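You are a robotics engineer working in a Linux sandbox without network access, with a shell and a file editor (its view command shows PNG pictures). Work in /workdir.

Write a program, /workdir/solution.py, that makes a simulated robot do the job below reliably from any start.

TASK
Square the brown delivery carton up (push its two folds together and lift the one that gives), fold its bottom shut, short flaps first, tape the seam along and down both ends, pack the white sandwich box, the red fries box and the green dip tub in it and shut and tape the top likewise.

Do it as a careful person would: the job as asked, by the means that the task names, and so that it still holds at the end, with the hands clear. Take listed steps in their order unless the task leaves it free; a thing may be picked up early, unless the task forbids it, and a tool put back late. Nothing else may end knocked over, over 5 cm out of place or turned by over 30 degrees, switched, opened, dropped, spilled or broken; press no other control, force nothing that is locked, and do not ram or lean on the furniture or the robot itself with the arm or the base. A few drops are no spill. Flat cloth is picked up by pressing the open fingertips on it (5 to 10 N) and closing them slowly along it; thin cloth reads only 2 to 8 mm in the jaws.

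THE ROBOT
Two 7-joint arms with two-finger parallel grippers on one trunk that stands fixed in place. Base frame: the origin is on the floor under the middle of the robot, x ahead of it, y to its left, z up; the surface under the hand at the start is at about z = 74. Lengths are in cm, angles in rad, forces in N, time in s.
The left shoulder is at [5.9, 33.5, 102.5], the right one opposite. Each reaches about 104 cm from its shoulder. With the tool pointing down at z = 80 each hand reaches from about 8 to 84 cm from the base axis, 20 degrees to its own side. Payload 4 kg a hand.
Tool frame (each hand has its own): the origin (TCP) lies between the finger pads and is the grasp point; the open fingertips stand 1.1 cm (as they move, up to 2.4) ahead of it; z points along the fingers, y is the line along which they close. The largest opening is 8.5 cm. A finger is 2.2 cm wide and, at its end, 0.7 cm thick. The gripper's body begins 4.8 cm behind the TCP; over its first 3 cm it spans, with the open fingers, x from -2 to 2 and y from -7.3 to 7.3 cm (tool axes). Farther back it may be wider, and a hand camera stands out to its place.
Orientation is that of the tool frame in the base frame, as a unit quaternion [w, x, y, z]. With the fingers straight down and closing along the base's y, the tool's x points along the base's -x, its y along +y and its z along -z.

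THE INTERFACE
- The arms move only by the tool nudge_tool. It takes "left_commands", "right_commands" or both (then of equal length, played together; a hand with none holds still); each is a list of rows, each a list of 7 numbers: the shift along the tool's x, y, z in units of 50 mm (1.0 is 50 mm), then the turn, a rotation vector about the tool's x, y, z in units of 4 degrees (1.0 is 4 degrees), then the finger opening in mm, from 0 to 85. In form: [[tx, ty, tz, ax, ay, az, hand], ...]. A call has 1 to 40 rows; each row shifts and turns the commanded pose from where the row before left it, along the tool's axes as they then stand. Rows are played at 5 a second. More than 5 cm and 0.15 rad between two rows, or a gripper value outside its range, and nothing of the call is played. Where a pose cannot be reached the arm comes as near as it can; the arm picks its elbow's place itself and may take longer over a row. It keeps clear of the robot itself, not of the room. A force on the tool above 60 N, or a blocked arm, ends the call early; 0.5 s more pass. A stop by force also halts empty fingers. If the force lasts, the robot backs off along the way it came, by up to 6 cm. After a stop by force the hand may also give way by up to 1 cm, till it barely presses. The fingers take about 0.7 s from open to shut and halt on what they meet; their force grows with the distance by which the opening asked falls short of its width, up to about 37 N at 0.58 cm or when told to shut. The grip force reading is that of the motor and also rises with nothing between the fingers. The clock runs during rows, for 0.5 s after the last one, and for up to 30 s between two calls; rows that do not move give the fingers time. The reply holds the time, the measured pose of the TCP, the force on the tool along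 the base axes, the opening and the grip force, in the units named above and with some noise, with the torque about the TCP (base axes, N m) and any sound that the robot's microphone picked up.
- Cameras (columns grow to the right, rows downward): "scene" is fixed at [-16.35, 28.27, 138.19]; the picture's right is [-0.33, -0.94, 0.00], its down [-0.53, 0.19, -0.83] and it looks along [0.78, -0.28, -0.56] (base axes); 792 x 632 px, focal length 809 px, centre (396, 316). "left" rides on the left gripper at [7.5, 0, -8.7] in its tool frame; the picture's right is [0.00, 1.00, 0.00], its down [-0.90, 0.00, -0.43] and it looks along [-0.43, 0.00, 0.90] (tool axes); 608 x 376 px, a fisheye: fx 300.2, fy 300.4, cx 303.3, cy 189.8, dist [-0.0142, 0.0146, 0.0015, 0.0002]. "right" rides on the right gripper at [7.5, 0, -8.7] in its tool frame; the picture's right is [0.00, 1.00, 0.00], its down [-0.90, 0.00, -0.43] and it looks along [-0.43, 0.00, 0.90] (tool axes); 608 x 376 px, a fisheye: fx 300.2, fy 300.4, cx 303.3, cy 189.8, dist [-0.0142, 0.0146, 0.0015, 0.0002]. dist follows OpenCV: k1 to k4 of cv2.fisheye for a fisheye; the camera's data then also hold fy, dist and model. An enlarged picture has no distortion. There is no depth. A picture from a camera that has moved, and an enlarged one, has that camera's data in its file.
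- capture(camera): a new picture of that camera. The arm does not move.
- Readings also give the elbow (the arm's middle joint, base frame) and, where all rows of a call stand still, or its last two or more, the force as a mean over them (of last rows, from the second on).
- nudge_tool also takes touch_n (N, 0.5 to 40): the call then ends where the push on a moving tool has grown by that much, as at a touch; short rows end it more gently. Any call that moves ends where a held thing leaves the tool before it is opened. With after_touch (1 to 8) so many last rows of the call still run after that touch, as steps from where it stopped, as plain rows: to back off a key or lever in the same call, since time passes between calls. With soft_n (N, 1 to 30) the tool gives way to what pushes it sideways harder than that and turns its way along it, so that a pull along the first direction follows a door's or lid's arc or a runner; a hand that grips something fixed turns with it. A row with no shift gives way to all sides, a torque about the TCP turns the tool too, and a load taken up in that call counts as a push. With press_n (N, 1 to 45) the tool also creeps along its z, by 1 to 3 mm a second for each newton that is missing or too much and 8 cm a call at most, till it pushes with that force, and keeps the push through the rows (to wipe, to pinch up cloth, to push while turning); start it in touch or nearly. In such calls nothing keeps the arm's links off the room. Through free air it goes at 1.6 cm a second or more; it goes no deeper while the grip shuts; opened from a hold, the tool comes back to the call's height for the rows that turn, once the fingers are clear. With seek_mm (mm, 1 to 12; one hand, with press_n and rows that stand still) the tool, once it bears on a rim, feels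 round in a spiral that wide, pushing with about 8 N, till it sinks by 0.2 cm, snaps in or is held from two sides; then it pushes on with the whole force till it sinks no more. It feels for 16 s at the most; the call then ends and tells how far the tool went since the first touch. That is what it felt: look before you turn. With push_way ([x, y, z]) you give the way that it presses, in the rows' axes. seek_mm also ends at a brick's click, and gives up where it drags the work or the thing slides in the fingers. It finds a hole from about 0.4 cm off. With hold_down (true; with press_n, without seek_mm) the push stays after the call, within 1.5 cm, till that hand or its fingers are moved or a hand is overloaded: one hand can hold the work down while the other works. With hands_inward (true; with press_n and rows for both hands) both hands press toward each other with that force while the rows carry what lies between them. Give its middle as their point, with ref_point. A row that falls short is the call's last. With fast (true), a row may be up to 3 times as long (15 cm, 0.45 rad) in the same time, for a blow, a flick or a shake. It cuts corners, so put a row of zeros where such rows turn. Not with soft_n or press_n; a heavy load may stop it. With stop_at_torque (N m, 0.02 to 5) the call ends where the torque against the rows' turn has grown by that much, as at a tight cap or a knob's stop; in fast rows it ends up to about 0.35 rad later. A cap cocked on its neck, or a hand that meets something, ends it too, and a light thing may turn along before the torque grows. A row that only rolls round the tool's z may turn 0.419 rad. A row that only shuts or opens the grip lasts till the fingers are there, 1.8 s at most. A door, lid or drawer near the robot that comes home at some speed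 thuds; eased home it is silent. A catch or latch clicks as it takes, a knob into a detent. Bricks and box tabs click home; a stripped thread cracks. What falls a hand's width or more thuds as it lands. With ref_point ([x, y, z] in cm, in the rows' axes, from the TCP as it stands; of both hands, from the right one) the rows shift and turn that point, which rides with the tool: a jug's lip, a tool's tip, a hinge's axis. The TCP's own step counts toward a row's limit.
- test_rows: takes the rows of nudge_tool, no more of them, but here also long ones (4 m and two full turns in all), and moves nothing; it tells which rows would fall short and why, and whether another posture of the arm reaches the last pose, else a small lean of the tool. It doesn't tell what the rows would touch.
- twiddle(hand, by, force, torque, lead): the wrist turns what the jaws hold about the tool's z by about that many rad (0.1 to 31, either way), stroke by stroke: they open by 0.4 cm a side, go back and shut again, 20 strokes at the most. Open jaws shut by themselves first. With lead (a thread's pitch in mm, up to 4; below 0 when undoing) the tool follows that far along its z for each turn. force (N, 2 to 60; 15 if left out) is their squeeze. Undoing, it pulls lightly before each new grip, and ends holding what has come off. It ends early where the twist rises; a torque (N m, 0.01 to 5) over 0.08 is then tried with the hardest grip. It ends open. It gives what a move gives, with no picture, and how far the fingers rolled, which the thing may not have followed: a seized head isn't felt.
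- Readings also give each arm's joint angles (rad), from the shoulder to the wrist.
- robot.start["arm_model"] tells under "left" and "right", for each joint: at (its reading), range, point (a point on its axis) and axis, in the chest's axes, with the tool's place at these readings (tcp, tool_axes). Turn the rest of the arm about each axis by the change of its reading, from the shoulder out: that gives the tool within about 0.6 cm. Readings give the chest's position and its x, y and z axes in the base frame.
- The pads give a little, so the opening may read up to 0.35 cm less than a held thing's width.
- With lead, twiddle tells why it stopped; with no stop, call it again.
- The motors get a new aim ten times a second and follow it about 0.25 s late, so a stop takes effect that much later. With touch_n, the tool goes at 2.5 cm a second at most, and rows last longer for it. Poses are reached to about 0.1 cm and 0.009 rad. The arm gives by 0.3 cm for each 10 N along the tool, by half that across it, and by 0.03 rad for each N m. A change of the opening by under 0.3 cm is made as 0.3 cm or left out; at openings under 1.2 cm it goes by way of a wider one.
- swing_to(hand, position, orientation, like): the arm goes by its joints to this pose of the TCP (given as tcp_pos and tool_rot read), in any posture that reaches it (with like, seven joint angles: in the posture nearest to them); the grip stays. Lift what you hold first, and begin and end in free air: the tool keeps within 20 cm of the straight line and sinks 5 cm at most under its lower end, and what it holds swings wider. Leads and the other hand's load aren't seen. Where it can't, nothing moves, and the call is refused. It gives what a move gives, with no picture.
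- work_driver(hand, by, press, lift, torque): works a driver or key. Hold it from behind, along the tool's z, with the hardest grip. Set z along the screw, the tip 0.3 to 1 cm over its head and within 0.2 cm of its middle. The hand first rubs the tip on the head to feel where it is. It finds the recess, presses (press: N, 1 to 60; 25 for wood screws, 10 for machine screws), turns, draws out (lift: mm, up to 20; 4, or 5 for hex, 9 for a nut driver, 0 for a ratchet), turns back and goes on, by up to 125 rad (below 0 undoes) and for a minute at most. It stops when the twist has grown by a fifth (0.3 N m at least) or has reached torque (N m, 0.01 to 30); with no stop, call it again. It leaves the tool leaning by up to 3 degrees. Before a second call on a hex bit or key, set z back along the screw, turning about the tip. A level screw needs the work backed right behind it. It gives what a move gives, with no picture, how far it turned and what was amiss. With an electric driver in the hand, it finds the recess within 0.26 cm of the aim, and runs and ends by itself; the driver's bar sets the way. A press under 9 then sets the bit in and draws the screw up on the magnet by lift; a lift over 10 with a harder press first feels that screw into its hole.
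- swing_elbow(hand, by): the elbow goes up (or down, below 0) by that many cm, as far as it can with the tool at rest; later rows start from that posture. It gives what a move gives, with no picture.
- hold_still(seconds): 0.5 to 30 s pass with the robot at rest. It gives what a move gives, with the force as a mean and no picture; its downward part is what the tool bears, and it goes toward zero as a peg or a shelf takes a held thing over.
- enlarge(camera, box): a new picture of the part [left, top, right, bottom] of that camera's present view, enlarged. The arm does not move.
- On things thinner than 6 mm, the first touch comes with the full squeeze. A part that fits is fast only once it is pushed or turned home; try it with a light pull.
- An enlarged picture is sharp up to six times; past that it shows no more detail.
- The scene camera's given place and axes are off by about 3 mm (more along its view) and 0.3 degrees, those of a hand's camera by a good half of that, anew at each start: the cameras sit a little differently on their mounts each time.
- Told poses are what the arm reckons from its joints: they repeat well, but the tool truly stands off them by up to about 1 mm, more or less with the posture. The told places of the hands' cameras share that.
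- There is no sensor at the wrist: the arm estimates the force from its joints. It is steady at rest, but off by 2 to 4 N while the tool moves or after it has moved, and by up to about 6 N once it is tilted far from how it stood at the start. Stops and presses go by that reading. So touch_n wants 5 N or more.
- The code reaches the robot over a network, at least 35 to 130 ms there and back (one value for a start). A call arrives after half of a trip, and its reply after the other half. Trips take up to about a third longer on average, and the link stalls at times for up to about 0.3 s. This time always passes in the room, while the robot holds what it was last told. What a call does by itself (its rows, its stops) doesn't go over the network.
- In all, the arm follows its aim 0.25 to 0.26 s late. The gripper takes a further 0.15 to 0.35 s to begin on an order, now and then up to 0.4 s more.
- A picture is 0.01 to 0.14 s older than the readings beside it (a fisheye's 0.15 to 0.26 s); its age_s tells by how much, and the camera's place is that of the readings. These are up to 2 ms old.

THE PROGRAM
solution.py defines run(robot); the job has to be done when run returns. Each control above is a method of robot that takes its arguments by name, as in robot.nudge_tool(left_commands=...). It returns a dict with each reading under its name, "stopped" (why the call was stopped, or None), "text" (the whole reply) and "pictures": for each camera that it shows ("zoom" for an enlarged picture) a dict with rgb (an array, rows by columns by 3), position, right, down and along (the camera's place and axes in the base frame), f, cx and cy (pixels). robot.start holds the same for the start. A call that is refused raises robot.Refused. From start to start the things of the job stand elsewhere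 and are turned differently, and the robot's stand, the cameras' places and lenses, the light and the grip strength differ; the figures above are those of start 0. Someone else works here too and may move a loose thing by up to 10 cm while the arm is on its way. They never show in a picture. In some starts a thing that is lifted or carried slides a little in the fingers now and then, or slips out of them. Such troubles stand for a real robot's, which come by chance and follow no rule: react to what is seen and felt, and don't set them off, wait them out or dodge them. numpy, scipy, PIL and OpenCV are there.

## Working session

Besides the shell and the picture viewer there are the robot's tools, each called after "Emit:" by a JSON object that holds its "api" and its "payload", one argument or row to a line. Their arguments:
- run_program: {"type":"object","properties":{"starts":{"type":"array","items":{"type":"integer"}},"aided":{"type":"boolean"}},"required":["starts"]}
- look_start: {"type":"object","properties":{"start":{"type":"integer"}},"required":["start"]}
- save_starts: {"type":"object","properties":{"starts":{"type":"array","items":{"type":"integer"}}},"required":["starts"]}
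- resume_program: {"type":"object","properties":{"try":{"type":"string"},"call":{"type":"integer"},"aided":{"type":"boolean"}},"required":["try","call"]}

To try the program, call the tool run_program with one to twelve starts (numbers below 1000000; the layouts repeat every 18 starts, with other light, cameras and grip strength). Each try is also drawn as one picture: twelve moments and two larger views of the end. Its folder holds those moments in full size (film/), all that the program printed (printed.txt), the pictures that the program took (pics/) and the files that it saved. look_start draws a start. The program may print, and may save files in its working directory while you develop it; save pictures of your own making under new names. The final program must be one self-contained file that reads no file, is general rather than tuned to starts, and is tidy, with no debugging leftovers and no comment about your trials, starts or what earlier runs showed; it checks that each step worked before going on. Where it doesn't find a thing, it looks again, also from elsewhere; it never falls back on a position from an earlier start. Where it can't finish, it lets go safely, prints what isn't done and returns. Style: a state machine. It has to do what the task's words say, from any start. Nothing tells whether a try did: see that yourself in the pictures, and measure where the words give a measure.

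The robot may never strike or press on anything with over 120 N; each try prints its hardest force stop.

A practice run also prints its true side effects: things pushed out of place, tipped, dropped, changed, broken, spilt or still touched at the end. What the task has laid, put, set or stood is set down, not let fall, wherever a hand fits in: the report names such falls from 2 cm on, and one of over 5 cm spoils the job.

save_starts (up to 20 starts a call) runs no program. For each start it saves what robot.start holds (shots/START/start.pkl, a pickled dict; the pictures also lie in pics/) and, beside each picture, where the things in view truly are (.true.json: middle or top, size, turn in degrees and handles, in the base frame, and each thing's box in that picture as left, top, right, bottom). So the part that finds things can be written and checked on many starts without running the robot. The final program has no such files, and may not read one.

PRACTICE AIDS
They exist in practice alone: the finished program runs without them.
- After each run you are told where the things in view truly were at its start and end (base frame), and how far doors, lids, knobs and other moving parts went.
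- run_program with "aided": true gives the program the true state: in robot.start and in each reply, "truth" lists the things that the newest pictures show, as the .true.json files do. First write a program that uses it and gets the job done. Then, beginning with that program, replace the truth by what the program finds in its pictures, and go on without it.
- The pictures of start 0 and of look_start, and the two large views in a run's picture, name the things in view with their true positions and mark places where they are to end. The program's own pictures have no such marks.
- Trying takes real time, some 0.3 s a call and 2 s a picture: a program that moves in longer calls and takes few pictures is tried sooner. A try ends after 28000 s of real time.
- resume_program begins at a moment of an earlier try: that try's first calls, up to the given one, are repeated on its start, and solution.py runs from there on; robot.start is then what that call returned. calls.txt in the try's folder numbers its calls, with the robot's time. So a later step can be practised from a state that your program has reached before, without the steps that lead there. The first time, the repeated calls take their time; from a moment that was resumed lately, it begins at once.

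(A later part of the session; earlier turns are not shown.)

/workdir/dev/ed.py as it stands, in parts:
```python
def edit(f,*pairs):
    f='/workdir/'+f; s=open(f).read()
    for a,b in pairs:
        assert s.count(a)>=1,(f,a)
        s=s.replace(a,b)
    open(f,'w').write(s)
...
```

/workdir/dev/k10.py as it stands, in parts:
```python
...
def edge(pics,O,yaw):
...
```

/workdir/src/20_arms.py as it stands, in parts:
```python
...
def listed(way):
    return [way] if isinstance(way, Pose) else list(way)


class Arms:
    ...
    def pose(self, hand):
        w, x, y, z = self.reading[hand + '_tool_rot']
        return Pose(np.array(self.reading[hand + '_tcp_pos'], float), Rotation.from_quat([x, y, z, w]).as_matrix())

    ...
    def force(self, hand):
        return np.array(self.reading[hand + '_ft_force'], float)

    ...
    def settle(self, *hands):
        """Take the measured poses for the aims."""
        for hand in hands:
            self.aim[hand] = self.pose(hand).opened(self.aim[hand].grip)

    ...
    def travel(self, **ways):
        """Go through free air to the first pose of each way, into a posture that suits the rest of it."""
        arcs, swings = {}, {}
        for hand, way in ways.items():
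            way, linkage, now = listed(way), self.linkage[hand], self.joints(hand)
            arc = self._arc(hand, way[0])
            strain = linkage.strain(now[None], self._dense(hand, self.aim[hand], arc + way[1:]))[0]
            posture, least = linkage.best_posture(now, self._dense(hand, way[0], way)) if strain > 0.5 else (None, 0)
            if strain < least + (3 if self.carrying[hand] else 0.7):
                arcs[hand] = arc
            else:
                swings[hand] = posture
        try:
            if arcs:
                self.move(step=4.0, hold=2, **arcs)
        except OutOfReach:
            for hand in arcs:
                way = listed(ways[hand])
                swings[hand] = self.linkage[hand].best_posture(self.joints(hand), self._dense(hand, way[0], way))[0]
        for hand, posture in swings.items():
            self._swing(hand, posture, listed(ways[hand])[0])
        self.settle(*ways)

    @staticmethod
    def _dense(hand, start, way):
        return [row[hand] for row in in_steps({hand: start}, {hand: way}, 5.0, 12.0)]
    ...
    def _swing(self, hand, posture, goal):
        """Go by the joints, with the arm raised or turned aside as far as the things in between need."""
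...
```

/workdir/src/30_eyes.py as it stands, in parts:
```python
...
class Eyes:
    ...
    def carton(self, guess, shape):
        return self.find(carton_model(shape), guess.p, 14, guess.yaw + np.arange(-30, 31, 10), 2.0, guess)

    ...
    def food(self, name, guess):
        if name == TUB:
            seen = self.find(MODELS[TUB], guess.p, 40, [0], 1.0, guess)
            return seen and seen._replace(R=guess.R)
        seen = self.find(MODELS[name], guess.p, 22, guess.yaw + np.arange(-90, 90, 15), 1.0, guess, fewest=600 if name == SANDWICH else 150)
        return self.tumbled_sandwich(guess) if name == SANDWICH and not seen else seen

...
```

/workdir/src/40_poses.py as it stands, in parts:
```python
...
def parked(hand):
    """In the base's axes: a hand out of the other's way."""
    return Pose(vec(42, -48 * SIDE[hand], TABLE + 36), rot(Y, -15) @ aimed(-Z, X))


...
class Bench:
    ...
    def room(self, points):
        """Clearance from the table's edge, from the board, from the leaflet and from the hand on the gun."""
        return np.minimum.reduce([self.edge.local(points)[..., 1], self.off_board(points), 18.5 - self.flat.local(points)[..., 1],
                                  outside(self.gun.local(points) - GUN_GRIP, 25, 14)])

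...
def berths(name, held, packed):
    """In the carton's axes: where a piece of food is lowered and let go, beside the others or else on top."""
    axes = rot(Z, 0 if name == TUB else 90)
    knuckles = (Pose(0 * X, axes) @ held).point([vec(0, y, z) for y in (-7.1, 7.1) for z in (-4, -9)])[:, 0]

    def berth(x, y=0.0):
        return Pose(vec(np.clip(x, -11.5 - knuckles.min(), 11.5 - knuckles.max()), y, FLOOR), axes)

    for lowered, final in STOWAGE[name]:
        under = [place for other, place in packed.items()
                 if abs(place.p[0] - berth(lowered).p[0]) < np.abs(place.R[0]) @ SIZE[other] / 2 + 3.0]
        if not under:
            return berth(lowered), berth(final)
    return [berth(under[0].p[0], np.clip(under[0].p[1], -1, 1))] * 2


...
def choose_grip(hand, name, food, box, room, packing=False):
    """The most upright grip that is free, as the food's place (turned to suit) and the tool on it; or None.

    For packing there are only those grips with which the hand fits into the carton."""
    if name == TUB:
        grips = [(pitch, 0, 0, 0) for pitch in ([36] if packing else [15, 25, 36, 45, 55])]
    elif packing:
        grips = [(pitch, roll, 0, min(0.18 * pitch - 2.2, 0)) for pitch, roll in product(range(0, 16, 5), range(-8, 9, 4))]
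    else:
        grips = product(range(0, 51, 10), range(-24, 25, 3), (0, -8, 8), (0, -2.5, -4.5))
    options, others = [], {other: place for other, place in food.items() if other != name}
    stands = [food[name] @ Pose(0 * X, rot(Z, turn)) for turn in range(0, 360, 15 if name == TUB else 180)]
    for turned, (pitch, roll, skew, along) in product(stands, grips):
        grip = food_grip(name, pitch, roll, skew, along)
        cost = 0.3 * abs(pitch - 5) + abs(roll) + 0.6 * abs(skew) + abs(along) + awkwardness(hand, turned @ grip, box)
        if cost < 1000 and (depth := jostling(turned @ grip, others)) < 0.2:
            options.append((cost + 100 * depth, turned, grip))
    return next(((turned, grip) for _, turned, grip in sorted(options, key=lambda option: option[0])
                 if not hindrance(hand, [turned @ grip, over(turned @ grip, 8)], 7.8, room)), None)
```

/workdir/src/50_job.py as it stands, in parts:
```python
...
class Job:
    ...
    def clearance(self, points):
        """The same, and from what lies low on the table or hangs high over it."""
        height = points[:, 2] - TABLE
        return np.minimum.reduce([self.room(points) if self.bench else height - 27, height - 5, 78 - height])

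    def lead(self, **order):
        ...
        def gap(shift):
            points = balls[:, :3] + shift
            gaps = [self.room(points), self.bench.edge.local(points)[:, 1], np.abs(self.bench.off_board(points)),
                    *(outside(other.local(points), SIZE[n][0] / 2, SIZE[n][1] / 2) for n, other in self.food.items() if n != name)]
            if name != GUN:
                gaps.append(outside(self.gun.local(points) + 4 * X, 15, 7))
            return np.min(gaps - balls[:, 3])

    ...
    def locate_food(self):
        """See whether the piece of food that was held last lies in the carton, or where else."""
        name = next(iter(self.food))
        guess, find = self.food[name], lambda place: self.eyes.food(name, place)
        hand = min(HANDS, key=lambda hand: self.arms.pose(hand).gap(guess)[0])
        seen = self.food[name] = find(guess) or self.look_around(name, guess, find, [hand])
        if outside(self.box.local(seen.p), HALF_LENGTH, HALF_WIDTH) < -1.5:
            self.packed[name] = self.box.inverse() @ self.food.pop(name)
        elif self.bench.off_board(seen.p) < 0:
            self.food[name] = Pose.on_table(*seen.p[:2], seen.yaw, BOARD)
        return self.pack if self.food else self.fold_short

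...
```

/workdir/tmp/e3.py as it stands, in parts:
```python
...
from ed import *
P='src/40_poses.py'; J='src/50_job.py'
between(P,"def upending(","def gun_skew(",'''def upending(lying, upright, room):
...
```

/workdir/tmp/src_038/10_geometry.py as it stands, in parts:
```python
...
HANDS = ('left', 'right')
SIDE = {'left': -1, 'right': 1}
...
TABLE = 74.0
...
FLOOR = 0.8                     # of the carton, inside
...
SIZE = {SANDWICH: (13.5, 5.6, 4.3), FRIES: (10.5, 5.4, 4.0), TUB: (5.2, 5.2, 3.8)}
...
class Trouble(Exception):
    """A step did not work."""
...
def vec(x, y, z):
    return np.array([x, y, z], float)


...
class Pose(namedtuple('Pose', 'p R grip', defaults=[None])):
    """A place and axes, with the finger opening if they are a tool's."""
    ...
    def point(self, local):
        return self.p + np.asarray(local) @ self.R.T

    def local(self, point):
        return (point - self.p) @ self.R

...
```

```bash
cd /workdir && cat dev/v48.py && cat dev/hook.py && cat dev/exp19.py && cat dev/exp17.py && cat build.sh vt.sh
```

```text
res={}; ims=[]; lab=[]
for f in sorted(glob.glob('runs/03[59]_*/look_*_carton.pkl')+glob.glob('runs/029_start16/look_*_carton.pkl')):
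    r=pickle.load(open(f,'rb')); name=r['carrying']['right']
    if name not in SIZE or 'right' not in r['pics'] or 'held' not in r: continue
    r=load(f); e=eyes_of(r); a=e.arms; tool=a.pose('right'); pose=tool@a.held['right'].inverse(); t=r['truth'][TN[name]]
    slid=np.linalg.norm(pose.point(SIZE[name][2]/2*Z)-t['centre'])
    a.carrying={'left':None,'right':None}; v=View(r['pics']['right'],a)
    (colour,solids),=MODELS[name].items(); o=v.outline(solids,pose)>0
    share=np.mean(v.maps[colour][o&(np.abs(v.maps[colour])>.5)]>0)
    res.setdefault(name,[]).append(f"{share:.2f}"+(f"(s{slid:.1f})" if slid>1.2 else '')+(f"[t{t['tilt']}]" if t['tilt']>20 else ''))
    if slid>2 or len(res[name])==1: ims.append(overlay(v,colour,[(MODELS[name],pose,(0,255,255))],True)); lab.append(f[5:17]+f' {slid:.1f}')
for k,v in res.items(): print(k,' '.join(sorted(v)))
sheet(ims[:9],3,400,labels=lab)

# ======================================================================================== dev hook
import json, pickle, sys, time, traceback
np.set_printoptions(precision=2, suppress=True, linewidth=200)
LOGF = open('log.txt', 'w')
def log(*a):
    print(*a, file=LOGF); LOGF.flush()
_print = print
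def f3(v, n=1): return '(' + ' '.join(f'{x:.{n}f}' for x in v) + ')'
TN = {SANDWICH: 'white sandwich box', FRIES: 'red fries box', TUB: 'green dip tub', GUN: 'red tape gun'}

class Tap:
    """wraps the robot: logs each call, keeps the truth"""
    def __init__(s, robot):
        s.r = robot; s.start = robot.start; s.Refused = robot.Refused; s.truth = {}; s.n = 0; s.job = None; s.fresh = set(); s.inhand = {}; s.seen = {}
        s.take(robot.start); s.last = robot.start
    def take(s, r):
        if 'left_tcp_pos' in r: s.fresh = set()
        for t in r.get('truth', []) or []:
            k = t['name'].replace('brown delivery carton', 'C'); s.truth[k] = t; s.fresh.add(k)
        if 'left_tcp_pos' in r: s.last = r
    def where(s):
        f = sys._getframe(2); out = []
        while f:
            if isinstance(f.f_locals.get('self'), (Job, Roller)) and f.f_code.co_name not in ('lead', 'go', 'run', '<lambda>', 'state', '__init__'):
                out.append(f'{f.f_code.co_name}:{f.f_lineno - JOB0}')
            f = f.f_back
        return '<'.join(out[:2])
    def brief(s):
        o = ''
        for k, t in s.truth.items():
            if 'now' in t and abs(t['now']) > 1.5 and 'back wall' not in k and 'right wall' not in k:
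                if 'bottom' in k and s.job and s.job.shape.turns > 1 and abs(t['now'] - 90) < 2: continue
                o += f" {''.join(w[0] if w != 'back' else 'K' for w in k.split()[1:])}={t['now']:.0f}"
        tb = true_box(s)
        if tb and s.job and s.job.box:
            o += f" d{f3(s.job.box.local(tb.p)[:2])} {wrap(tb.yaw - s.job.box.yaw):.0f} t{s.truth['C'].get('tilt')}"
        if s.job:
            for h, thing in s.job.arms.carrying.items():
                if thing and TN[thing] in s.fresh:
                    w, x, y, z = s.last[h + '_tool_rot']; P = Pose(np.array(s.last[h + '_tcp_pos']), Rotation.from_quat([x, y, z, w]).as_matrix())
                    o += f" in{f3(P.local(np.array(s.truth[TN[thing]]['centre'])))}"
        return o
    def slide(s):
        for n, k in TN.items():
            if k in s.fresh and s.job:
                c = np.array(s.truth[k]['centre']); was = s.seen.get(k)
                if was is None or np.linalg.norm(c - was) > .6:
                    s.seen[k] = c
                    if was is not None and n not in s.job.arms.carrying.values(): log(f"   MOVED {n} {f3(was)} -> {f3(c)} yaw {s.truth[k]['yaw']} tilt {s.truth[k]['tilt']}")
        for h, thing in s.job.arms.carrying.items() if s.job else ():
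            if not thing: s.inhand.pop(h, None)
            elif TN[thing] in s.fresh:
                w, x, y, z = s.last[h + '_tool_rot']; P = Pose(np.array(s.last[h + '_tcp_pos']), Rotation.from_quat([x, y, z, w]).as_matrix())
                now = P.local(np.array(s.truth[TN[thing]]['centre'])); was = s.inhand.get(h)
                if was is None or np.linalg.norm(now - was) > .4:
                    s.inhand[h] = now
                    if was is not None: log(f'   SLIDE {thing} {f3(was)} -> {f3(now)}')
                    if STUB: record(s.job.eyes, 'hand', {h: s.capture(camera=h)['pictures'][h]}, name=thing, inhand=now)
    def __getattr__(s, name):
        def call(**kw):
            s.n += 1
            try: r = getattr(s.r, name)(**kw)
            except s.Refused as e:
                log(f'[{s.n}] {s.where()} REFUSED {name} {e}'); s.n -= 1; raise
            s.take(r)
            if name in ('capture', 'enlarge', 'test_rows'): return r
            o = f"[{s.n}] {r['time_s']:.0f}s {s.where()}" + ('' if name == 'nudge_tool' else ' ' + name)
            B = s.job.box if s.job and s.job.box else Pose(vec(0, 0, 0), np.eye(3))
            for h in HANDS:
                if h + '_commands' in kw or kw.get('hand') == h:
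                    p = np.array(r[h + '_tcp_pos']); aim = s.job.arms.aim[h]
                    o += f" |{h[0]} p{f3(B.local(p))} e{f3((p - aim.p) @ B.R)} F{f3(np.array(r[h + '_ft_force']) @ B.R, 0)}"
                    if s.job.arms.carrying[h] == GUN and s.where().split(':')[0] in ('land', 'roll', 'lift', 'cut_tape', 'tape', ''):
                        w, x, y, z = r[h + '_tool_rot']; G = Pose(p, Rotation.from_quat([x, y, z, w]).as_matrix()) @ s.job.arms.held[h].inverse()
                        o += f" ROL{f3(B.local(G.point(ROLLER)) - s.job.deck * Z, 2)} M{f3(np.array(r[h + '_moment']) @ B.R, 2)}"
                    if r[h + '_width'] > .05: o += f" w{r[h + '_width']:.2f}/{r[h + '_finger_force']:.0f}"
                    o += ' q' + f3(r[h + '_joint angles'])
                    if kw.get('like'): o += ' like' + f3(np.array(r[h + '_joint angles']) - kw['like'])
            if r.get('stopped'): o += ' STOP ' + str(r['stopped'])[:150]
            extra = [l[:150] for l in r['text'].split('\n') if not l.startswith(('time_s', 'left_', 'right_', 'chest', 'left joints', 'right joints', 'stop'))]
            b = s.brief()
            log(o + (' ' + str(extra) if extra else '') + (' =>' + b if b != getattr(s, 'lastb', None) else '')); s.lastb = b
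            s.slide()
            return r
        return call

def true_box(tap):
    t = tap.truth
    if 'C' not in t: return None
    c = t['C']
    if 'C left wall' in t and 'C right wall' in t and t['C left wall']['now'] > 70 and c['tilt'] > 20:
        l, r = np.array(t['C left wall']['centre']), np.array(t['C right wall']['centre'])
        yaw = heading(r - l); 
        if c['tilt'] > 80 and c['tilt'] < 100 and abs(wrap(c['yaw'] - yaw, 180)) < 8: yaw += wrap(c['yaw'] - yaw, 180)
        return Pose.on_table(*((l + r) / 2)[:2], yaw)
    return Pose.on_table(*c['centre'][:2], c['yaw'])
def true_shape(tap):
    t = tap.truth; c = t['C']
    lw = t['C left wall']['now'] if 'C left wall' in t else 2
    z = c['centre'][2] - TABLE
    turns = LYING if z < 2.5 else UPRIGHT if z < 8 else BOTTOM_UP if z < 15.5 else ON_ITS_SIDE
    end = 'bottom' if turns == BOTTOM_UP else 'top'
    g = lambda n: t.get(f'C {n} {end} flap', {}).get('now', 0)
    near, far = ('front', 'back') if turns == BOTTOM_UP else ('back', 'front')
    return Shape(turns, lw, min(g('left'), g('right')), g(near), g(far))
def true_thing(tap, name):
    t = tap.truth.get(TN[name])
    if not t: return None
    if name == GUN:
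        if 45 < t['tilt'] < 135: return None
        return Pose.on_table(*t['centre'][:2], t['yaw'], GUN_HEIGHT) @ Pose(0 * X, rot(X, 180 * (t['tilt'] > 90))) @ Pose(vec(3.65, .9, 0), np.eye(3))
    return Pose.on_table(*t['centre'][:2], t['yaw'], t['foot_top_z'][0] - TABLE)

RECORDS = []
def record(eyes, kind, pics, **kw):
    tap = eyes.robot; out = {}
    for cam, p in pics.items():
        out[cam] = {k: v for k, v in p.items() if k != 'rgb'}
        out[cam]['png'] = cv2.imencode('.png', np.ascontiguousarray(p['rgb']), [cv2.IMWRITE_PNG_COMPRESSION, 1])[1]
    plain = lambda v: ('Pose', v.p, v.R) if isinstance(v, Pose) else ('Shape', *v) if isinstance(v, Shape) else [plain(x) for x in v] if isinstance(v, (list, tuple)) else v
    rec = dict(kind=kind, n=tap.n, where=tap.where(), pics=out, truth=dict(tap.truth), fresh=set(tap.fresh), carrying=dict(eyes.arms.carrying), held=plain([eyes.arms.held[h] for h in HANDS]),
               reading={k: v for k, v in tap.last.items() if k not in ('pictures', 'truth')}, **{k: plain(v) for k, v in kw.items()})
    pickle.dump(rec, open(f'look_{tap.n:04d}_{kind}.pkl', 'wb'))

RealEyes = Eyes
_best_fit = best_fit; AG = []
def best_fit(*a):
    r = _best_fit(*a); AG.append(agreement(a[0], a[1], r)); return r
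class CamTap:
    def __init__(s, tap): s.tap = tap; s.pics = {}
    def capture(s, camera):
        r = s.tap.capture(camera=camera); s.pics[camera] = r['pictures'][camera]; return r
    def __getattr__(s, n): return getattr(s.tap, n)
class TruthEyes(RealEyes):
    """real vision, checked against the truth; with STUB the truth is used"""
    def __init__(s, robot, arms):
        RealEyes.__init__(s, CamTap(robot), arms)
    def both(s, kind, real, truth, period=360, **kw):
        AG.clear(); t0 = time.process_time()
        try: seen = real()
        except Exception:
            if not STUB: raise
            log(traceback.format_exc()); seen = None
        record(s, kind, {c: s.robot.pics[c] for c in s.views}, **kw)
        t = truth() if s.robot.truth and ('C' in s.robot.truth or kind in ('gun', 'food', 'down')) else None
        o = f'   see {kind} {kw.get("name", "")}'
        if isinstance(seen, Pose): o += f' {f3(seen.p[:2])} {seen.yaw:.0f}' + (f' err{f3(t.local(seen.p)[:2])} {wrap(seen.yaw - t.yaw, period):.1f}' if t else '')
        else: o += f' {tuple(seen) if isinstance(seen, Shape) else seen}' + (' WRONG ' + str(t) if t and seen != t else '')
        log(o, f3(AG[-1], 2) if AG else '', f'{time.process_time() - t0:.1f}s')
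        return t if STUB and t else seen
    def survey(s):
        out = RealEyes.survey(s); record(s, 'survey', s.robot.pics)
        log('   survey', {k: (f3(v.p[:2]), round(v.yaw)) for k, v in out.items()})
        if STUB:
            out.update({n: true_thing(s.robot, n) for n in SIZE}); out[CARTON] = true_box(s.robot)
            out.setdefault(GUN, Pose.on_table(95, -25, 45, 3))
        return out
    def carton(s, guess, shape):
        return s.both('carton', lambda: RealEyes.carton(s, guess, shape), lambda: true_box(s.robot), guess=guess, shape=shape)
    def likeliest(s, box, shapes):
        def truth():
            t = true_shape(s.robot)
            return min(shapes, key=lambda x: 1000 * abs(x.turns - t.turns) + sum(abs(a - b) for a, b in zip(x[1:], t[1:])))
        got = []
        def real():
            got.extend(RealEyes.likeliest(s, box, shapes)); return got[0]
        shape = s.both('likeliest', real, truth, guess=box, shapes=list(shapes))
        return shape, true_box(s.robot) if STUB else got[1]
    def taped(s, box, deck):
        return s.both('taped', lambda: RealEyes.taped(s, box, deck), lambda: True, guess=box, deck=deck)
    def gun(s, guess):
        r = s.both('gun', lambda: RealEyes.gun(s, guess), lambda: true_thing(s.robot, GUN) if TN[GUN] in s.robot.fresh else None, guess=guess)
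        return r if r and face_up(r) else None
    def fallen_gun(s, guess):
        r = RealEyes.fallen_gun(s, guess); record(s, 'fallen', {c: s.robot.pics[c] for c in s.views}, guess=guess); t = s.robot.truth.get(TN[GUN])
        log('   see fallen', r and f"{f3(r.point(vec(-3.65, -.9, 0)))} {r.yaw:.0f} face {f3(r.R[:, 2])}", t and f"true {t['centre']} {t['yaw']} tilt {t['tilt']} {TN[GUN] in s.robot.fresh}")
        return r
    def overturned_gun(s, guess):
        r = s.both('down', lambda: RealEyes.overturned_gun(s, guess), lambda: true_thing(s.robot, GUN) if TN[GUN] in s.robot.fresh else None, guess=guess)
        return r if r and not face_up(r) else None
    def food(s, name, guess):
        def truth():
            g = true_thing(s.robot, name)
            return g._replace(R=guess.R) if name == TUB else g @ Pose(0 * X, rot(Z, 180)) if abs(wrap(g.yaw - guess.yaw)) > 90 else g
        r = s.both('food', lambda: RealEyes.food(s, name, guess), truth, 180, guess=guess, name=name)
        for n in SIZE if s.robot.truth and 'locate' in s.robot.where() else ():
            t = s.robot.truth.get(TN[n]); b = true_box(s.robot)
            if t and TN[n] in s.robot.fresh: log('   inside', n, f3(b.local(np.array(t['centre']))), f"{wrap(t['yaw'] - b.yaw, 180):.0f}", t['tilt'])
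        return r

def enc(v):
    if isinstance(v, Pose): return {'~P': [v.p.tolist(), v.R.tolist(), None if v.grip is None else float(v.grip)]}
    if isinstance(v, Shape): return {'~S': [float(x) if isinstance(x, float) else int(x) for x in v]}
    if isinstance(v, Bench): return {'~B': enc(vars(v))}
    if isinstance(v, set): return {'~s': list(v)}
    if isinstance(v, dict): return {k: enc(x) for k, x in v.items()}
    if isinstance(v, np.generic): return v.item()
    return v
def dec(v):
    if not isinstance(v, dict): return v
    if '~P' in v: return Pose(np.array(v['~P'][0]), np.array(v['~P'][1]), v['~P'][2])
    if '~S' in v: return Shape(*v['~S'])
    if '~s' in v: return set(v['~s'])
    if '~B' in v:
        b = Bench.__new__(Bench); vars(b).update(dec(v['~B'])); return b
    return {k: dec(x) for k, x in v.items()}
STATES = {}
def logged(job, tap, name):
    real = getattr(Job, name)
    def state(self):
        if sys._getframe(1).f_code.co_name == 'run':
            STATES[tap.n] = dict(state=name, job=enc({k: v for k, v in vars(job).items() if k not in ('robot', 'arms', 'eyes', 'setbacks')}),
                                 arms=enc({k: getattr(job.arms, k) for k in ('aim', 'carrying', 'held')}), truth=tap.truth.copy())
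            json.dump(STATES, open('states.json', 'w')); log(f'>> {name} at call {tap.n}')
            if name in STOP_AT: return None
        return real(self)
    state.__name__ = name
    setattr(Job, name, state)
def resume(job, tap, robot):
    st = RESUME[min(RESUME, key=lambda t: abs(t - robot.start['time_s']))]
    tap.truth = {**st['truth'], **tap.truth}
    vars(job).update(dec(st['job'])); vars(job.arms).update(dec(st['arms']))
    if not hasattr(job.bench, 'gun'): job.bench.gun = job.gun_home or job.gun
    if 'experiment' in globals(): return experiment(job, tap)
    job.run(getattr(job, st['state']))

JOB0 = Roller.__init__.__code__.co_firstlineno - 6
def run(robot):
    global print, Eyes
    tap = Tap(robot)
    def print(*a, **k):
        _print(*a, **k)
        if not k: log('!!', *a)
    Eyes = TruthEyes
    if 'arm_model' not in robot.start: tap.start = {**tap.hold_still(seconds=0.5), 'arm_model': ARM_MODEL}
    job = Job(tap); tap.job = job
    try:
        for name in ('square', 'turn', 'fold_short', 'fold_long', 'fetch_gun', 'tape', 'return_gun', 'inspect', 'pack', 'finish', 'make_room', 'check_square', 'draw_in', 'locate_gun', 'push_gun', 'overturn_gun', 'locate_food', 'put_in', 'pass_on', 'slide_food', 'slide_gun'): logged(job, tap, name)
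        if RESUME: resume(job, tap, robot)
        else: job.run(job.survey)
    except Exception:
        log(traceback.format_exc()); raise

# drop each piece of food along its carry and get it back
DROPS = Counter(); Job.STEPS = 300
RNG = []
_put_in, _locate = Job.put_in, Job.locate_food
def put_in(self):
    name = next(iter(self.food)); arms = self.arms
    if not RNG: RNG.append(np.random.default_rng(int(abs(self.robot.start['right_tcp_pos'][0]) * 100)))
    if DROPS[name] >= 2 or arms.reading['time_s'] > 1000: return _put_in(self)
    self.pick('right', name, 22, lambda held: self.box @ berths(name, held, self.packed)[0], packing=True)
    DROPS[name] += 1
    lowered = berths(name, arms.held['right'], self.packed)[0] @ arms.held['right']
    arc = arms._dense('right', arms.aim['right'], arms._arc('right', within_reach('right', self.box @ lowered.moved(21 * Z), REACH)))
    k = int(RNG[0].integers(0, len(arc) - 3))
    arms.carrying['right'] = None
    try: arms.move(step=4, right=arc[:k] + [p.opened(66) for p in arc[k:k + 3]])
    except Trouble as t: log('T', t)
    arms.set_fingers('right', 66)
    place = arms.pose('right') @ arms.held['right'].inverse()
    log(f'DROP {name} {k}/{len(arc)} at{f3(place.p)} local{f3(self.box.local(place.p))}')
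    self.setbacks.clear()
    raise Slip(name, place)
def lies(self, name):
    t = self.robot.truth.get(TN[name]); c = np.array(t['centre']); seen = self.food.get(name) or self.box @ self.packed[name]
    log(f"LIES {name} {f3(c)} tilt {t['tilt']} z {t['foot_top_z']} local{f3(self.box.local(c)[:2])} {wrap(t['yaw'] - self.box.yaw, 180):.0f} edge {self.bench.edge.local(c)[1]:.0f} fresh {TN[name] in self.robot.fresh} err {f3((seen.p - c)[:2])} {wrap(seen.yaw - t['yaw'], 180):.0f} {'PACKED' if name in self.packed else ''}")
    return c
def locate_food(self):
    name = next(iter(self.food))
    try: return _locate(self)
    except Trouble as t:
        log('MISS', t)
        c = np.array(self.robot.truth[TN[name]]['centre'])
        if c[2] < 70 or self.setbacks['locate_food', UPRIGHT, len(self.food)] >= 1:
            lies(self, name); log('SKIP', name); self.food.pop(name); name = None
            return self.pack if self.food else self.finish
        raise
    finally:
        if name: lies(self, name)
_give_up = Job.give_up
def give_up(self):
    if self.shape.turns == UPRIGHT and self.food:
        name = next(iter(self.food)); lies(self, name); log('GIVEUP', name); self.put_back(); self.food.pop(name); self.setbacks.clear()
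        return self.pack if self.food else self.finish
    return _give_up(self)
_fold_short = Job.fold_short
def fold_short(self):
    if self.shape.turns != UPRIGHT: return _fold_short(self)
    for n in self.packed: lies(self, n)
    return self.finish
Job.put_in, Job.locate_food, Job.give_up, Job.fold_short = put_in, locate_food, give_up, fold_short

# drop the gun at several moments and get it back
DROPS = []
def fold_short(self):
    seed = int(abs(self.robot.start['right_tcp_pos'][0]) * 100)
    DROPS.extend(np.random.default_rng(seed).permutation([1, 2, 3, 4, 6, 7, 8, 9, 10])[:4].tolist())
    return self.fetch_gun
def tape(self):
    arms = self.arms
    self.setbacks.clear()
    if not DROPS or arms.reading['time_s'] > 520: return self.return_gun
    k = DROPS.pop()
    way = upending(arms.aim['right'], self.box @ self.roller(self.COURSE[0])[0], self.room)
    way += [self.box @ p for p in self.roller((19, -32, -TAIL), (20, 0, 5))]
    arms.move(right=way[:k + 1])
    place = arms.pose('right') @ arms.held['right'].inverse()
    self.release('right'); arms.wait(1)
    log(f'DROP {k} hub{f3(place.p)} local{f3(self.box.local(place.p))} edge {self.bench.edge.local(place.p)[1]:.0f}')
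    raise Slip(GUN, place)
_locate = Job.locate_gun
def locate_gun(self):
    try: return _locate(self)
    finally:
        t = self.robot.truth.get(TN[GUN]); c = np.array(t['centre'])
        log(f"LIES {f3(c)} yaw {t['yaw']} tilt {t['tilt']} z {t['foot_top_z']} local{f3(self.box.local(c))} edge {self.bench.edge.local(c)[1]:.0f} far {np.linalg.norm((c - SHOULDER['right'])[:2]):.0f} off {wrap(t['yaw'] - heading(c - SHOULDER['right'])):.0f} fresh {TN[GUN] in self.robot.fresh} turn {gun_turn(self.gun, self.room)}")
        if self.arms.reading['time_s'] > 640: raise SystemExit
Job.fold_short, Job.tape, Job.locate_gun = fold_short, tape, locate_gun
_run = run
def run(robot):
    try: _run(robot)
    except SystemExit: pass
#!/bin/bash
# build.sh            -> final solution.py
# build.sh stub|log [extra.py] [025_start4:123 ...] [stop=inspect,pack] -> with dev hook (resumable at these state entries)
cd /workdir
python3 - "$@" <<'P'
import sys,glob,json,pickle
a=sys.argv[1:]
parts=[open(f).read().rstrip('\n') for f in sorted(glob.glob('src/*.py'))]
s='\n\n\n'.join(parts)+'\n'
if a:
    am=pickle.load(open('shots/0/start.pkl','rb'))['arm_model']; res={}
    for x in a[1:]:
        if ':' in x:
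            run,n=x.split(':'); T={l.split()[0]:float(l.split()[1]) for l in open(f'runs/{run}/calls.txt') if l[0].isdigit()}
            res[T[n]]=json.load(open(f'runs/{run}/states.json'))[n]
    stop=[y for x in a if x.startswith('stop=') for y in x[5:].split(',')]
    s+=f"STUB={a[0]=='stub'}\nRESUME={res}\nSTOP_AT={stop}\nARM_MODEL={am}\n"+open('dev/hook.py').read()
    for f in a[1:]:
        if f.endswith('.py'): s+=open(f).read()
open('solution.py','w').write(s); compile(s,'solution.py','exec'); print(len(s.splitlines()),'lines')
P
#!/bin/bash
cd /workdir; n=$1; shift; cat src/10_geometry.py src/20_arms.py src/3*.py src/40_poses.py dev/v0.py dev/$n.py > tmp/t_$n.py; python3 tmp/t_$n.py "$@"
```

```bash
cd /workdir && grep -n "SLIDE\|MOVED\|!!\|>> \|inside" runs/035_start211/log.txt | sed -n '/pack/,$p' | cut -c1-170 | head -60; echo; grep -n "SLIDE\|MOVED\|!!" runs/029_start16/log.txt | cut -c1-170 | head -20; grep -h "SLIDE" runs/03[59]_*/log.txt | cut -c1-120 | head -50
```

```text
189:>> pack at call 209
211:   MOVED sandwich box (62.0 -16.3 77.5) -> (62.1 -16.4 76.9) yaw 26.0 tilt 0
213:>> locate_food at call 235
215:   inside sandwich box (-4.0 -0.3 2.9) -90 0
216:   inside fries box (-34.1 -5.2 3.2) 16 0
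217:   inside dip tub (-31.1 -13.6 3.1) 19 0
218:>> pack at call 238
227:   SLIDE fries box (1.3 -0.1 1.3) -> (-0.0 -0.1 5.6)
232:   MOVED sandwich box (62.1 -16.4 76.9) -> (63.0 -16.1 76.9) yaw 27.0 tilt 0
233:   SLIDE fries box (-0.0 -0.1 5.6) -> (0.6 -0.0 5.2)
234:!! pack: the fries box does not go in
236:>> pack at call 255
239:   SLIDE fries box (0.6 -0.0 5.2) -> (2.0 -0.0 4.2)
256:   MOVED sandwich box (63.0 -16.1 76.9) -> (61.7 -13.2 76.9) yaw 20.0 tilt 0
259:>> locate_food at call 279
261:   inside sandwich box (-7.6 -0.0 2.9) 82 0
262:   inside fries box (-0.3 -0.1 2.4) -90 0
263:   inside dip tub (-31.5 -14.1 3.1) 18 0
264:>> pack at call 282
283:   MOVED dip tub (68.1 -25.3 77.2) -> (68.1 -25.3 76.6) yaw -113.0 tilt 0
285:>> locate_food at call 305
287:   inside sandwich box (-7.6 -0.0 2.9) 82 0
288:   inside fries box (-0.3 -0.1 2.4) -90 0
289:   inside dip tub (6.5 0.1 2.6) -50 0
290:>> fold_short at call 308
298:   MOVED sandwich box (61.7 -13.2 76.9) -> (62.3 -12.7 76.9) yaw 18.0 tilt 0
299:   MOVED fries box (64.8 -19.2 76.9) -> (65.4 -19.2 76.4) yaw -154.0 tilt 0
300:   MOVED dip tub (68.1 -25.3 76.6) -> (68.7 -25.3 76.6) yaw -114.0 tilt 0
309:>> fold_long at call 327
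325:>> fold_long at call 346
337:>> fetch_gun at call 361
347:>> tape at call 372
349:   SLIDE tape gun (-3.9 1.8 4.0) -> (-4.3 1.7 4.2)
382:   SLIDE tape gun (-4.3 1.7 4.2) -> (-4.7 1.6 4.6)
397:>> return_gun at call 420
405:>> inspect at call 429
411:>> finish at call 435
415:!! The carton is packed and taped.

225:   SLIDE fries box (0.8 0.1 1.3) -> (0.4 0.2 3.9)
230:   SLIDE fries box (0.4 0.2 3.9) -> (0.8 0.1 3.7)
319:   SLIDE tape gun (-4.3 1.7 4.4) -> (-4.7 1.8 4.8)
373:!! The carton is packed and taped.
   SLIDE tape gun (-3.7 1.7 4.0) -> (-4.1 1.7 4.4)
   SLIDE tape gun (-3.8 1.8 4.2) -> (-3.3 1.7 4.6)
   SLIDE tape gun (-3.3 1.7 4.6) -> (-4.4 1.7 5.4)
   SLIDE tape gun (-3.5 1.6 5.0) -> (-4.1 1.7 5.4)
   SLIDE tape gun (-4.1 1.7 4.3) -> (-4.5 1.6 4.3)
   SLIDE tape gun (-3.8 1.8 4.1) -> (-4.1 1.7 4.4)
   SLIDE fries box (1.3 -0.1 1.3) -> (-0.0 -0.1 5.6)
   SLIDE fries box (-0.0 -0.1 5.6) -> (0.6 -0.0 5.2)
   SLIDE fries box (0.6 -0.0 5.2) -> (2.0 -0.0 4.2)
   SLIDE tape gun (-3.9 1.8 4.0) -> (-4.3 1.7 4.2)
   SLIDE tape gun (-4.3 1.7 4.2) -> (-4.7 1.6 4.6)
   SLIDE dip tub (-0.7 -0.0 0.9) -> (-1.4 0.0 1.8)
   SLIDE tape gun (-3.8 1.7 4.2) -> (-3.9 1.6 4.6)
   SLIDE dip tub (-0.6 0.0 1.1) -> (-1.9 -0.3 2.8)
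   SLIDE fries box (1.5 -0.0 0.6) -> (-1.3 -0.1 7.7)
   SLIDE fries box (-1.3 -0.1 7.7) -> (0.4 3.0 18.6)
   SLIDE tape gun (-4.1 1.8 4.2) -> (-4.5 1.6 4.8)
   SLIDE dip tub (-0.6 0.1 1.0) -> (-10.0 6.1 16.4)
   SLIDE dip tub (-0.9 -0.0 0.8) -> (-0.3 -0.1 0.5)
   SLIDE dip tub (-0.3 -0.1 0.5) -> (0.0 -0.1 0.2)
   SLIDE dip tub (-0.9 -0.0 0.8) -> (-0.4 -0.1 0.4)
   SLIDE dip tub (-0.4 -0.1 0.4) -> (-0.2 -0.2 0.0)
   SLIDE dip tub (-0.2 -0.2 0.0) -> (-11.6 2.9 14.4)
   SLIDE dip tub (-0.9 -0.1 0.7) -> (-0.5 -0.1 0.5)
   SLIDE dip tub (-1.1 -0.0 0.7) -> (-0.7 -0.1 0.6)
   SLIDE fries box (-0.3 0.0 1.5) -> (-1.1 0.5 5.4)
   SLIDE fries box (-1.1 0.5 5.4) -> (-2.0 0.3 9.9)
   SLIDE tape gun (-3.8 1.7 4.1) -> (-3.7 1.7 4.9)
   SLIDE tape gun (-4.0 1.8 4.1) -> (-13.2 25.3 14.0)
   SLIDE sandwich box (3.7 -0.3 2.8) -> (3.5 -0.2 3.1)
   SLIDE fries box (3.2 -0.6 3.8) -> (2.9 -0.4 4.0)
   SLIDE sandwich box (2.4 0.1 1.9) -> (-1.2 0.1 9.4)
   SLIDE fries box (-0.3 0.1 1.2) -> (-0.1 0.0 0.3)
```

```bash
cd /workdir && cat dev/ed.py && python3 - <<'P'
import sys; sys.path.insert(0,'dev')
from ed import *
edit('src/50_job.py',
("""        \"\"\"The same, and from what lies low on the table or hangs high over it.\"\"\"
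        height = points[:, 2] - TABLE
        return np.minimum.reduce([self.room(points) if self.bench else height - 27, height - 5, 78 - height])
""","""        \"\"\"The same, and from what lies low on the table, hangs high over it or stands at its far side.\"\"\"
        height = points[:, 2] - TABLE
        near = np.minimum(self.room(points), 58 - self.bench.edge.local(points)[:, 1]) if self.bench else height - 27
        return np.minimum.reduce([near, height - 5, 78 - height])
"""),
("""        guess, find = self.food[name], lambda place: self.eyes.food(name, place)
        hand = min(HANDS, key=lambda hand: self.arms.pose(hand).gap(guess)[0])
""","""        guess, find = self.food[name], lambda place: self.eyes.food(name, place)
        hand = min(HANDS, key=lambda hand: self.arms.pose(hand).gap(guess)[0])
        self.box = self.eyes.carton(self.box, self.shape) or self.box
"""))
edit('src/40_poses.py',
("vec(42, -48 * SIDE[hand], TABLE + 36)","vec(34, -50 * SIDE[hand], TABLE + 36)"),
("""    knuckles = (Pose(0 * X, axes) @ held).point([vec(0, y, z) for y in (-7.1, 7.1) for z in (-4, -9)])[:, 0]

    def berth(x, y=0.0):
        return Pose(vec(np.clip(x, -11.5 - knuckles.min(), 11.5 - knuckles.max()), y, FLOOR), axes)
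""","""    tool = Pose(0 * X, axes) @ held
    knuckles, camera = tool.point([vec(0, y, z) for y in (-7.1, 7.1) for z in (-4, -9)])[:, 0], tool.point(vec(9.8, 0, -8.4))[1]

    def berth(x, y=0.0):
        return Pose(vec(np.clip(x, -11.5 - knuckles.min(), 11.5 - knuckles.max()), min(y, 7.75 - camera), FLOOR), axes)
"""),
("""        grips = [(pitch, roll, 0, min(0.18 * pitch - 2.2, 0)) for pitch, roll in product(range(0, 16, 5), range(-8, 9, 4))]
""","""        play = 7.2 - SIZE[name][0] / 2
        grips = [(pitch, roll, 0, min(0.18 * pitch - 2.2 + play, 0)) for pitch, roll in product(range(0, 16, 5), range(-8, 9, 4))]
"""),
("0.6 * abs(skew) + abs(along) +","0.6 * abs(skew) + 2 * abs(along) +"))
edit('src/20_arms.py',
("""            self._swing(hand, posture, listed(ways[hand])[0])
        self.settle(*ways)
""","""            self._swing(hand, posture, listed(ways[hand])[0])
        self.settle(*ways)
        if any(np.linalg.norm(self.force(hand)) > 22 for hand in ways):
            raise Trouble('a hand has met something on its way')
"""))
P
grep -h "travel\|close_in\|stand_by\|watch" runs/039_*/log.txt runs/035_*/log.txt | grep -o "F([-0-9 ]*)" | tr -d 'F()' | awk '{n=sqrt($1*$1+$2*$2+$3*$3); b=int(n/3)*3; c[b]++} END{for(k in c) print k, c[k]}' | sort -n
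```

```text
def edit(f,*pairs):
    f='/workdir/'+f; s=open(f).read()
    for a,b in pairs:
        assert s.count(a)>=1,(f,a)
        s=s.replace(a,b)
    open(f,'w').write(s)
def between(f,a,b,new):
    f='/workdir/'+f; s=open(f).read(); i=s.index(a); j=s.index(b,i) if b else len(s)
    open(f,'w').write(s[:i]+new+s[j:])
0 1436
3 497
6 26
9 4
15 1
42 1
```

```bash
cd /workdir && cat dry.sh dry3.sh && time ./dry.sh 0 1 3 7 2>&1 | tail -30
```

```text
#!/bin/bash
cd /workdir; cat src/*.py > tmp/t_dry$$.py; echo 'import os' >> tmp/t_dry$$.py; cat dev/v0.py dev/dry.py >> tmp/t_dry$$.py; OMP_NUM_THREADS=1 python3 tmp/t_dry$$.py "$@"; rm tmp/t_dry$$.py
#!/bin/bash
cd /workdir; cat src/*.py > tmp/t_dry$$.py; echo 'import os' >> tmp/t_dry$$.py; cat dev/v0.py dev/dry3.py >> tmp/t_dry$$.py; OMP_NUM_THREADS=1 python3 tmp/t_dry$$.py "$@"; rm tmp/t_dry$$.py
== 0  up [36.  5. 12.] 1.9 up [36.  3. 12.] 2.0The carton is packed and taped.
  725s swings 37 115s cpu 21 fold_long l lim 0.1; set_down<return_gun r risk 54.8
== 1  up [39. -9. 12.] 3.2 up [37. -9. 12.] 2.5The carton is packed and taped.
  852s swings 47 166s cpu 27 watch<check_square l swingrisk 1.6; set_down<return_gun r risk 54.8
== 3  draw 18.0 8 up [37.  6. 12.] 2.0 up [36. -0. 12.] 1.8The carton is packed and taped.
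  782s swings 41 132s cpu 22 make_room l risk 1.4; square l risk 4.5; fold_long l lim 0.1; set_down<return_gun r risk 54.8
== 7  up [38. -9. 12.] 2.8 up [36. -8. 12.] 1.9The carton is packed and taped.
  844s swings 49 174s cpu 22 square l strain 0.2; square l sing 0.1; watch<check_square l swingrisk 1.7; tape r sing 0.2; return_gun r sing 0.1; set_down<return_gun r risk 54.8
real	1m33.292s
user	1m30.417s
sys	0m2.698s
```

```bash
cd /workdir && ./build.sh log dev/exp17.py stop=inspect
```

```text
2247 lines
```

Emit:
{"api": "run_program", "payload": {
  "starts": [252,253,254,255,256,257,258,259,260,261,262,264],
  "aided": true
}}

```text
start 252: the program ran to its end; ended at 597 s after 197 calls; force stops 0; side effects: order gun on the floor; picture: runs/040_start252/film.png
truly, at the start (base frame, cm): brown delivery carton middle [59.9, -4.4, 74.2], turned -61.0 degrees; white sandwich box middle [51.8, 20.3, 77.3], turned -159.0 degrees; brown delivery carton inside top [56.0, -6.5, 82.8], turned -61.0 degrees; red fries box middle [48.7, 29.2, 77.2], turned -164.0 degrees; green dip tub middle [45.8, 37.7, 77.1], turned -161.0 degrees; brown delivery carton left bottom flap middle [50.3, -5.7, 74.9], turned to 0.0 degrees (shut 90.0, open 0.0); brown delivery carton front bottom flap middle [51.7, -8.9, 74.2], turned to 0.0 degrees (shut 90.0, open 0.0); brown delivery carton left wall middle [58.2, -1.3, 74.9], turned to 2.0 degrees (shut 90.0, open 0.0); black order board middle [48.9, 28.8, 74.6], turned -161.0 degrees; brown delivery carton back bottom flap middle [60.0, -23.8, 75.2], turned to 0.0 degrees (shut 90.0, open 0.0); brown delivery carton back wall middle [68.2, -19.2, 75.2], turned to 178.0 degrees (shut 90.0, open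 0.0); brown delivery carton left top flap middle [66.0, 3.1, 74.9], turned to 0.0 degrees (shut 90.0, open 0.0); brown delivery carton front top flap middle [68.1, 0.2, 74.2], turned to 0.0 degrees (shut 90.0, open 0.0); brown delivery carton right bottom flap middle [62.0, -26.6, 74.5], turned to -0.0 degrees (shut 90.0, open 0.0); brown delivery carton right wall middle [69.9, -22.3, 74.5], turned to 2.0 degrees (shut 90.0, open 0.0); brown delivery carton back top flap middle [76.4, -14.6, 75.2], turned to 0.0 degrees (shut 90.0, open 0.0)
truly, at the end (base frame, cm): brown delivery carton middle [56.1, -17.7, 87.6], turned -64.0 degrees; white sandwich box middle [51.8, 20.3, 77.3], turned -159.0 degrees; brown delivery carton inside top [63.9, -13.9, 92.1], turned -64.0 degrees; red fries box middle [48.7, 29.2, 77.2], turned -164.0 degrees; green dip tub middle [45.8, 37.7, 77.1], turned -161.0 degrees; brown delivery carton left bottom flap middle [58.6, -3.0, 96.6], turned to -0.0 degrees (shut 90.0, open 0.0); brown delivery carton front bottom flap middle [56.1, -17.7, 97.0], turned to 0.2 degrees (shut 90.0, open 0.0); brown delivery carton back bottom flap middle [71.8, -10.2, 97.0], turned to 0.0 degrees (shut 90.0, open 0.0); brown delivery carton right bottom flap middle [69.3, -24.9, 96.6], turned to -0.0 degrees (shut 90.0, open 0.0); brown delivery carton left wall middle [58.6, -3.0, 87.6], turned to 89.2 degrees (shut 90.0, open 0.0); brown delivery carton back wall middle [71.8, -10.2, 87.6], turned to 90.8 degrees (shut 90.0, open 0.0); brown delivery carton right wall middle [69.3, -24.9, 87.6], turned to 89.2 degrees (shut 90.0, open 0.0); brown delivery carton left top flap middle [58.6, -3.0, 78.7], turned to -0.0 degrees (shut 90.0, open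 0.0); brown delivery carton front top flap middle [56.1, -17.7, 78.3], turned to 0.4 degrees (shut 90.0, open 0.0); brown delivery carton back top flap middle [71.8, -10.2, 78.3], turned to 0.0 degrees (shut 90.0, open 0.0); brown delivery carton right top flap middle [69.3, -24.9, 78.7], turned to -0.0 degrees (shut 90.0, open 0.0)
truly, parts that move: brown delivery carton left bottom flap turns from 90 (shut) to 0 (open) degrees: 0 at the start, 0 to 0 on the way, -0 at the end; brown delivery carton front bottom flap turns from 90 (shut) to 0 (open) degrees: 0 at the start, 0 to 0.2 on the way, 0.2 at the end; brown delivery carton left wall turns from 90 (shut) to 0 (open) degrees: 2 at the start, 2 to 135 on the way, 89.2 at the end; brown delivery carton back bottom flap turns from 90 (shut) to 0 (open) degrees: 0 at the start, 0 to 0 on the way, 0 at the end; brown delivery carton back wall turns from 90 (shut) to 0 (open) degrees: 178 at the start, 45 to 178 on the way, 90.8 at the end; brown delivery carton left top flap turns from 90 (shut) to 0 (open) degrees: 0 at the start, 0 to 0 on the way, -0 at the end; brown delivery carton front top flap turns from 90 (shut) to 0 (open) degrees: 0 at the start, 0 to 0.4 on the way, 0.4 at the end; brown delivery carton right bottom flap turns from 90 (shut) to 0 (open) degrees: -0 at the start, -0 to -0 on the way, -0 at the end
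tape: the tape gun slipped out of the fingers
tape: the tape gun slipped out of the fingers
locate_gun: the tape gun is not to be seen
locate_gun: the tape gun is not to be seen
locate_gun: the tape gun is not to be seen
locate_gun: the tape gun is not to be seen
locate_gun: the tape gun is not to be seen
Not done: taping its bottom, packing it, taping its top

start 253: the program ran to its end; ended at 655 s after 206 calls; force stops 0; side effects: none; picture: runs/040_start253/film.png
truly, at the start (base frame, cm): brown delivery carton middle [62.9, -20.1, 74.2], turned -99.0 degrees; white sandwich box middle [80.8, 1.9, 77.3], turned 180.0 degrees; brown delivery carton inside top [58.5, -19.4, 82.8], turned -99.0 degrees; red fries box middle [81.2, 11.3, 77.2], turned 175.0 degrees; green dip tub middle [81.6, 20.3, 77.1], turned 178.0 degrees; brown delivery carton back bottom flap middle [50.9, -35.4, 75.2], turned to 0.0 degrees (shut 90.0, open 0.0); brown delivery carton front bottom flap middle [53.6, -18.6, 74.2], turned to 0.0 degrees (shut 90.0, open 0.0); brown delivery carton left bottom flap middle [54.6, -15.2, 74.9], turned to 0.0 degrees (shut 90.0, open 0.0); brown delivery carton right bottom flap middle [50.8, -38.9, 74.5], turned to -0.0 degrees (shut 90.0, open 0.0); brown delivery carton back wall middle [60.2, -36.9, 75.2], turned to 178.0 degrees (shut 90.0, open 0.0); brown delivery carton left wall middle [63.4, -16.6, 74.9], turned to 2.0 degrees (shut 90.0, open 0.0); brown delivery carton right wall middle [59.7, -40.4, 74.5], turned to 2.0 degrees (shut 90.0, open 0.0); brown delivery carton back top flap middle [69.5, -38.4, 75.2], turned to 0.0 degrees (shut 90.0, open 0.0); brown delivery carton front top flap middle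 [72.2, -21.6, 74.2], turned to 0.0 degrees (shut 90.0, open 0.0); brown delivery carton left top flap middle [72.3, -18.1, 74.9], turned to 0.0 degrees (shut 90.0, open 0.0); brown delivery carton right top flap middle [68.5, -41.8, 74.5], turned to -0.0 degrees (shut 90.0, open 0.0)
truly, at the end (base frame, cm): brown delivery carton middle [51.8, -20.4, 87.6], turned -69.0 degrees; white sandwich box middle [80.8, 1.9, 77.3], turned 180.0 degrees; brown delivery carton inside top [59.9, -17.3, 92.1], turned -69.0 degrees; red fries box middle [81.2, 11.3, 77.2], turned 175.0 degrees; green dip tub middle [81.6, 20.3, 77.1], turned 178.0 degrees; brown delivery carton right bottom flap middle [64.2, -28.7, 96.6], turned to -0.0 degrees (shut 90.0, open 0.0); brown delivery carton front bottom flap middle [51.8, -20.4, 97.0], turned to 0.1 degrees (shut 90.0, open 0.0); brown delivery carton right wall middle [64.3, -28.7, 87.6], turned to 89.6 degrees (shut 90.0, open 0.0); brown delivery carton back bottom flap middle [68.0, -14.3, 97.0], turned to 0.0 degrees (shut 90.0, open 0.0); brown delivery carton back wall middle [68.0, -14.3, 87.6], turned to 90.4 degrees (shut 90.0, open 0.0); brown delivery carton right top flap middle [64.2, -28.7, 78.7], turned to 0.9 degrees (shut 90.0, open 0.0); brown delivery carton left bottom flap middle [55.5, -6.0, 96.6], turned to 0.0 degrees (shut 90.0, open 0.0); red tape gun middle [78.3, -40.4, 76.9], turned 95.0 degrees; brown delivery carton front top flap middle [51.8, -20.4, 78.3], turned to 0.1 degrees (shut 90.0, open 0.0); brown delivery carton left wall middle [55.5, -6.0, 87.6], turned to 89.6 degrees (shut 90.0, open 0.0); brown delivery carton back top flap middle [68.0, -14.3, 78.3], turned to 0.0 degrees (shut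 90.0, open 0.0)
truly, parts that move: brown delivery carton back bottom flap turns from 90 (shut) to 0 (open) degrees: 0 at the start, 0 to 0 on the way, 0 at the end; brown delivery carton front bottom flap turns from 90 (shut) to 0 (open) degrees: 0 at the start, 0 to 0.1 on the way, 0.1 at the end; brown delivery carton left bottom flap turns from 90 (shut) to 0 (open) degrees: 0 at the start, 0 to 0 on the way, 0 at the end; brown delivery carton right bottom flap turns from 90 (shut) to 0 (open) degrees: -0 at the start, -0 to -0 on the way, -0 at the end; brown delivery carton back wall turns from 90 (shut) to 0 (open) degrees: 178 at the start, 45 to 178 on the way, 90.4 at the end; brown delivery carton left wall turns from 90 (shut) to 0 (open) degrees: 2 at the start, 2 to 135 on the way, 89.6 at the end; brown delivery carton right wall turns from 90 (shut) to 0 (open) degrees: 2 at the start, 2 to 135 on the way, 89.6 at the end; brown delivery carton back top flap turns from 90 (shut) to 0 (open) degrees: 0 at the start, 0 to 0 on the way, 0 at the end
tape: the tape gun slipped out of the fingers
tape: the tape gun slipped out of the fingers

start 254: the program ran to its end; ended at 673 s after 195 calls; force stops 0; side effects: none; picture: runs/040_start254/film.png
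truly, at the start (base frame, cm): brown delivery carton middle [62.6, -1.9, 74.2], turned -48.0 degrees; white sandwich box middle [60.5, 31.4, 77.3], turned -74.0 degrees; brown delivery carton inside top [59.3, -4.9, 82.8], turned -48.0 degrees; red fries box middle [51.3, 29.0, 77.2], turned -79.0 degrees; green dip tub middle [42.6, 26.7, 77.1], turned -76.0 degrees; brown delivery carton left bottom flap middle [53.5, -5.2, 74.9], turned to 0.0 degrees (shut 90.0, open 0.0); brown delivery carton front bottom flap middle [55.6, -8.1, 74.2], turned to 0.0 degrees (shut 90.0, open 0.0); black order board middle [51.8, 29.1, 74.6], turned -76.0 degrees; brown delivery carton left wall middle [60.3, 0.7, 74.9], turned to 2.0 degrees (shut 90.0, open 0.0); brown delivery carton back bottom flap middle [66.8, -20.8, 75.2], turned to 0.0 degrees (shut 90.0, open 0.0); brown delivery carton back wall middle [73.9, -14.6, 75.2], turned to 178.0 degrees (shut 90.0, open 0.0); brown delivery carton right bottom flap middle [69.5, -23.2, 74.5], turned to -0.0 degrees (shut 90.0, open 0.0); brown delivery carton left top flap middle [67.0, 6.7, 74.9], turned to 0.0 degrees (shut 90.0, open 0.0); brown delivery carton front top flap middle [69.6, 4.3, 74.2], turned to 0.0 degrees (shut 90.0, open 0.0); brown delivery carton right wall middle [76.2, -17.3, 74.5], turned to 2.0 degrees (shut 90.0, open 0.0); brown delivery carton back top flap middle [80.9, -8.4, 75.2], turned to 0.0 degrees (shut 90.0, open 0.0)
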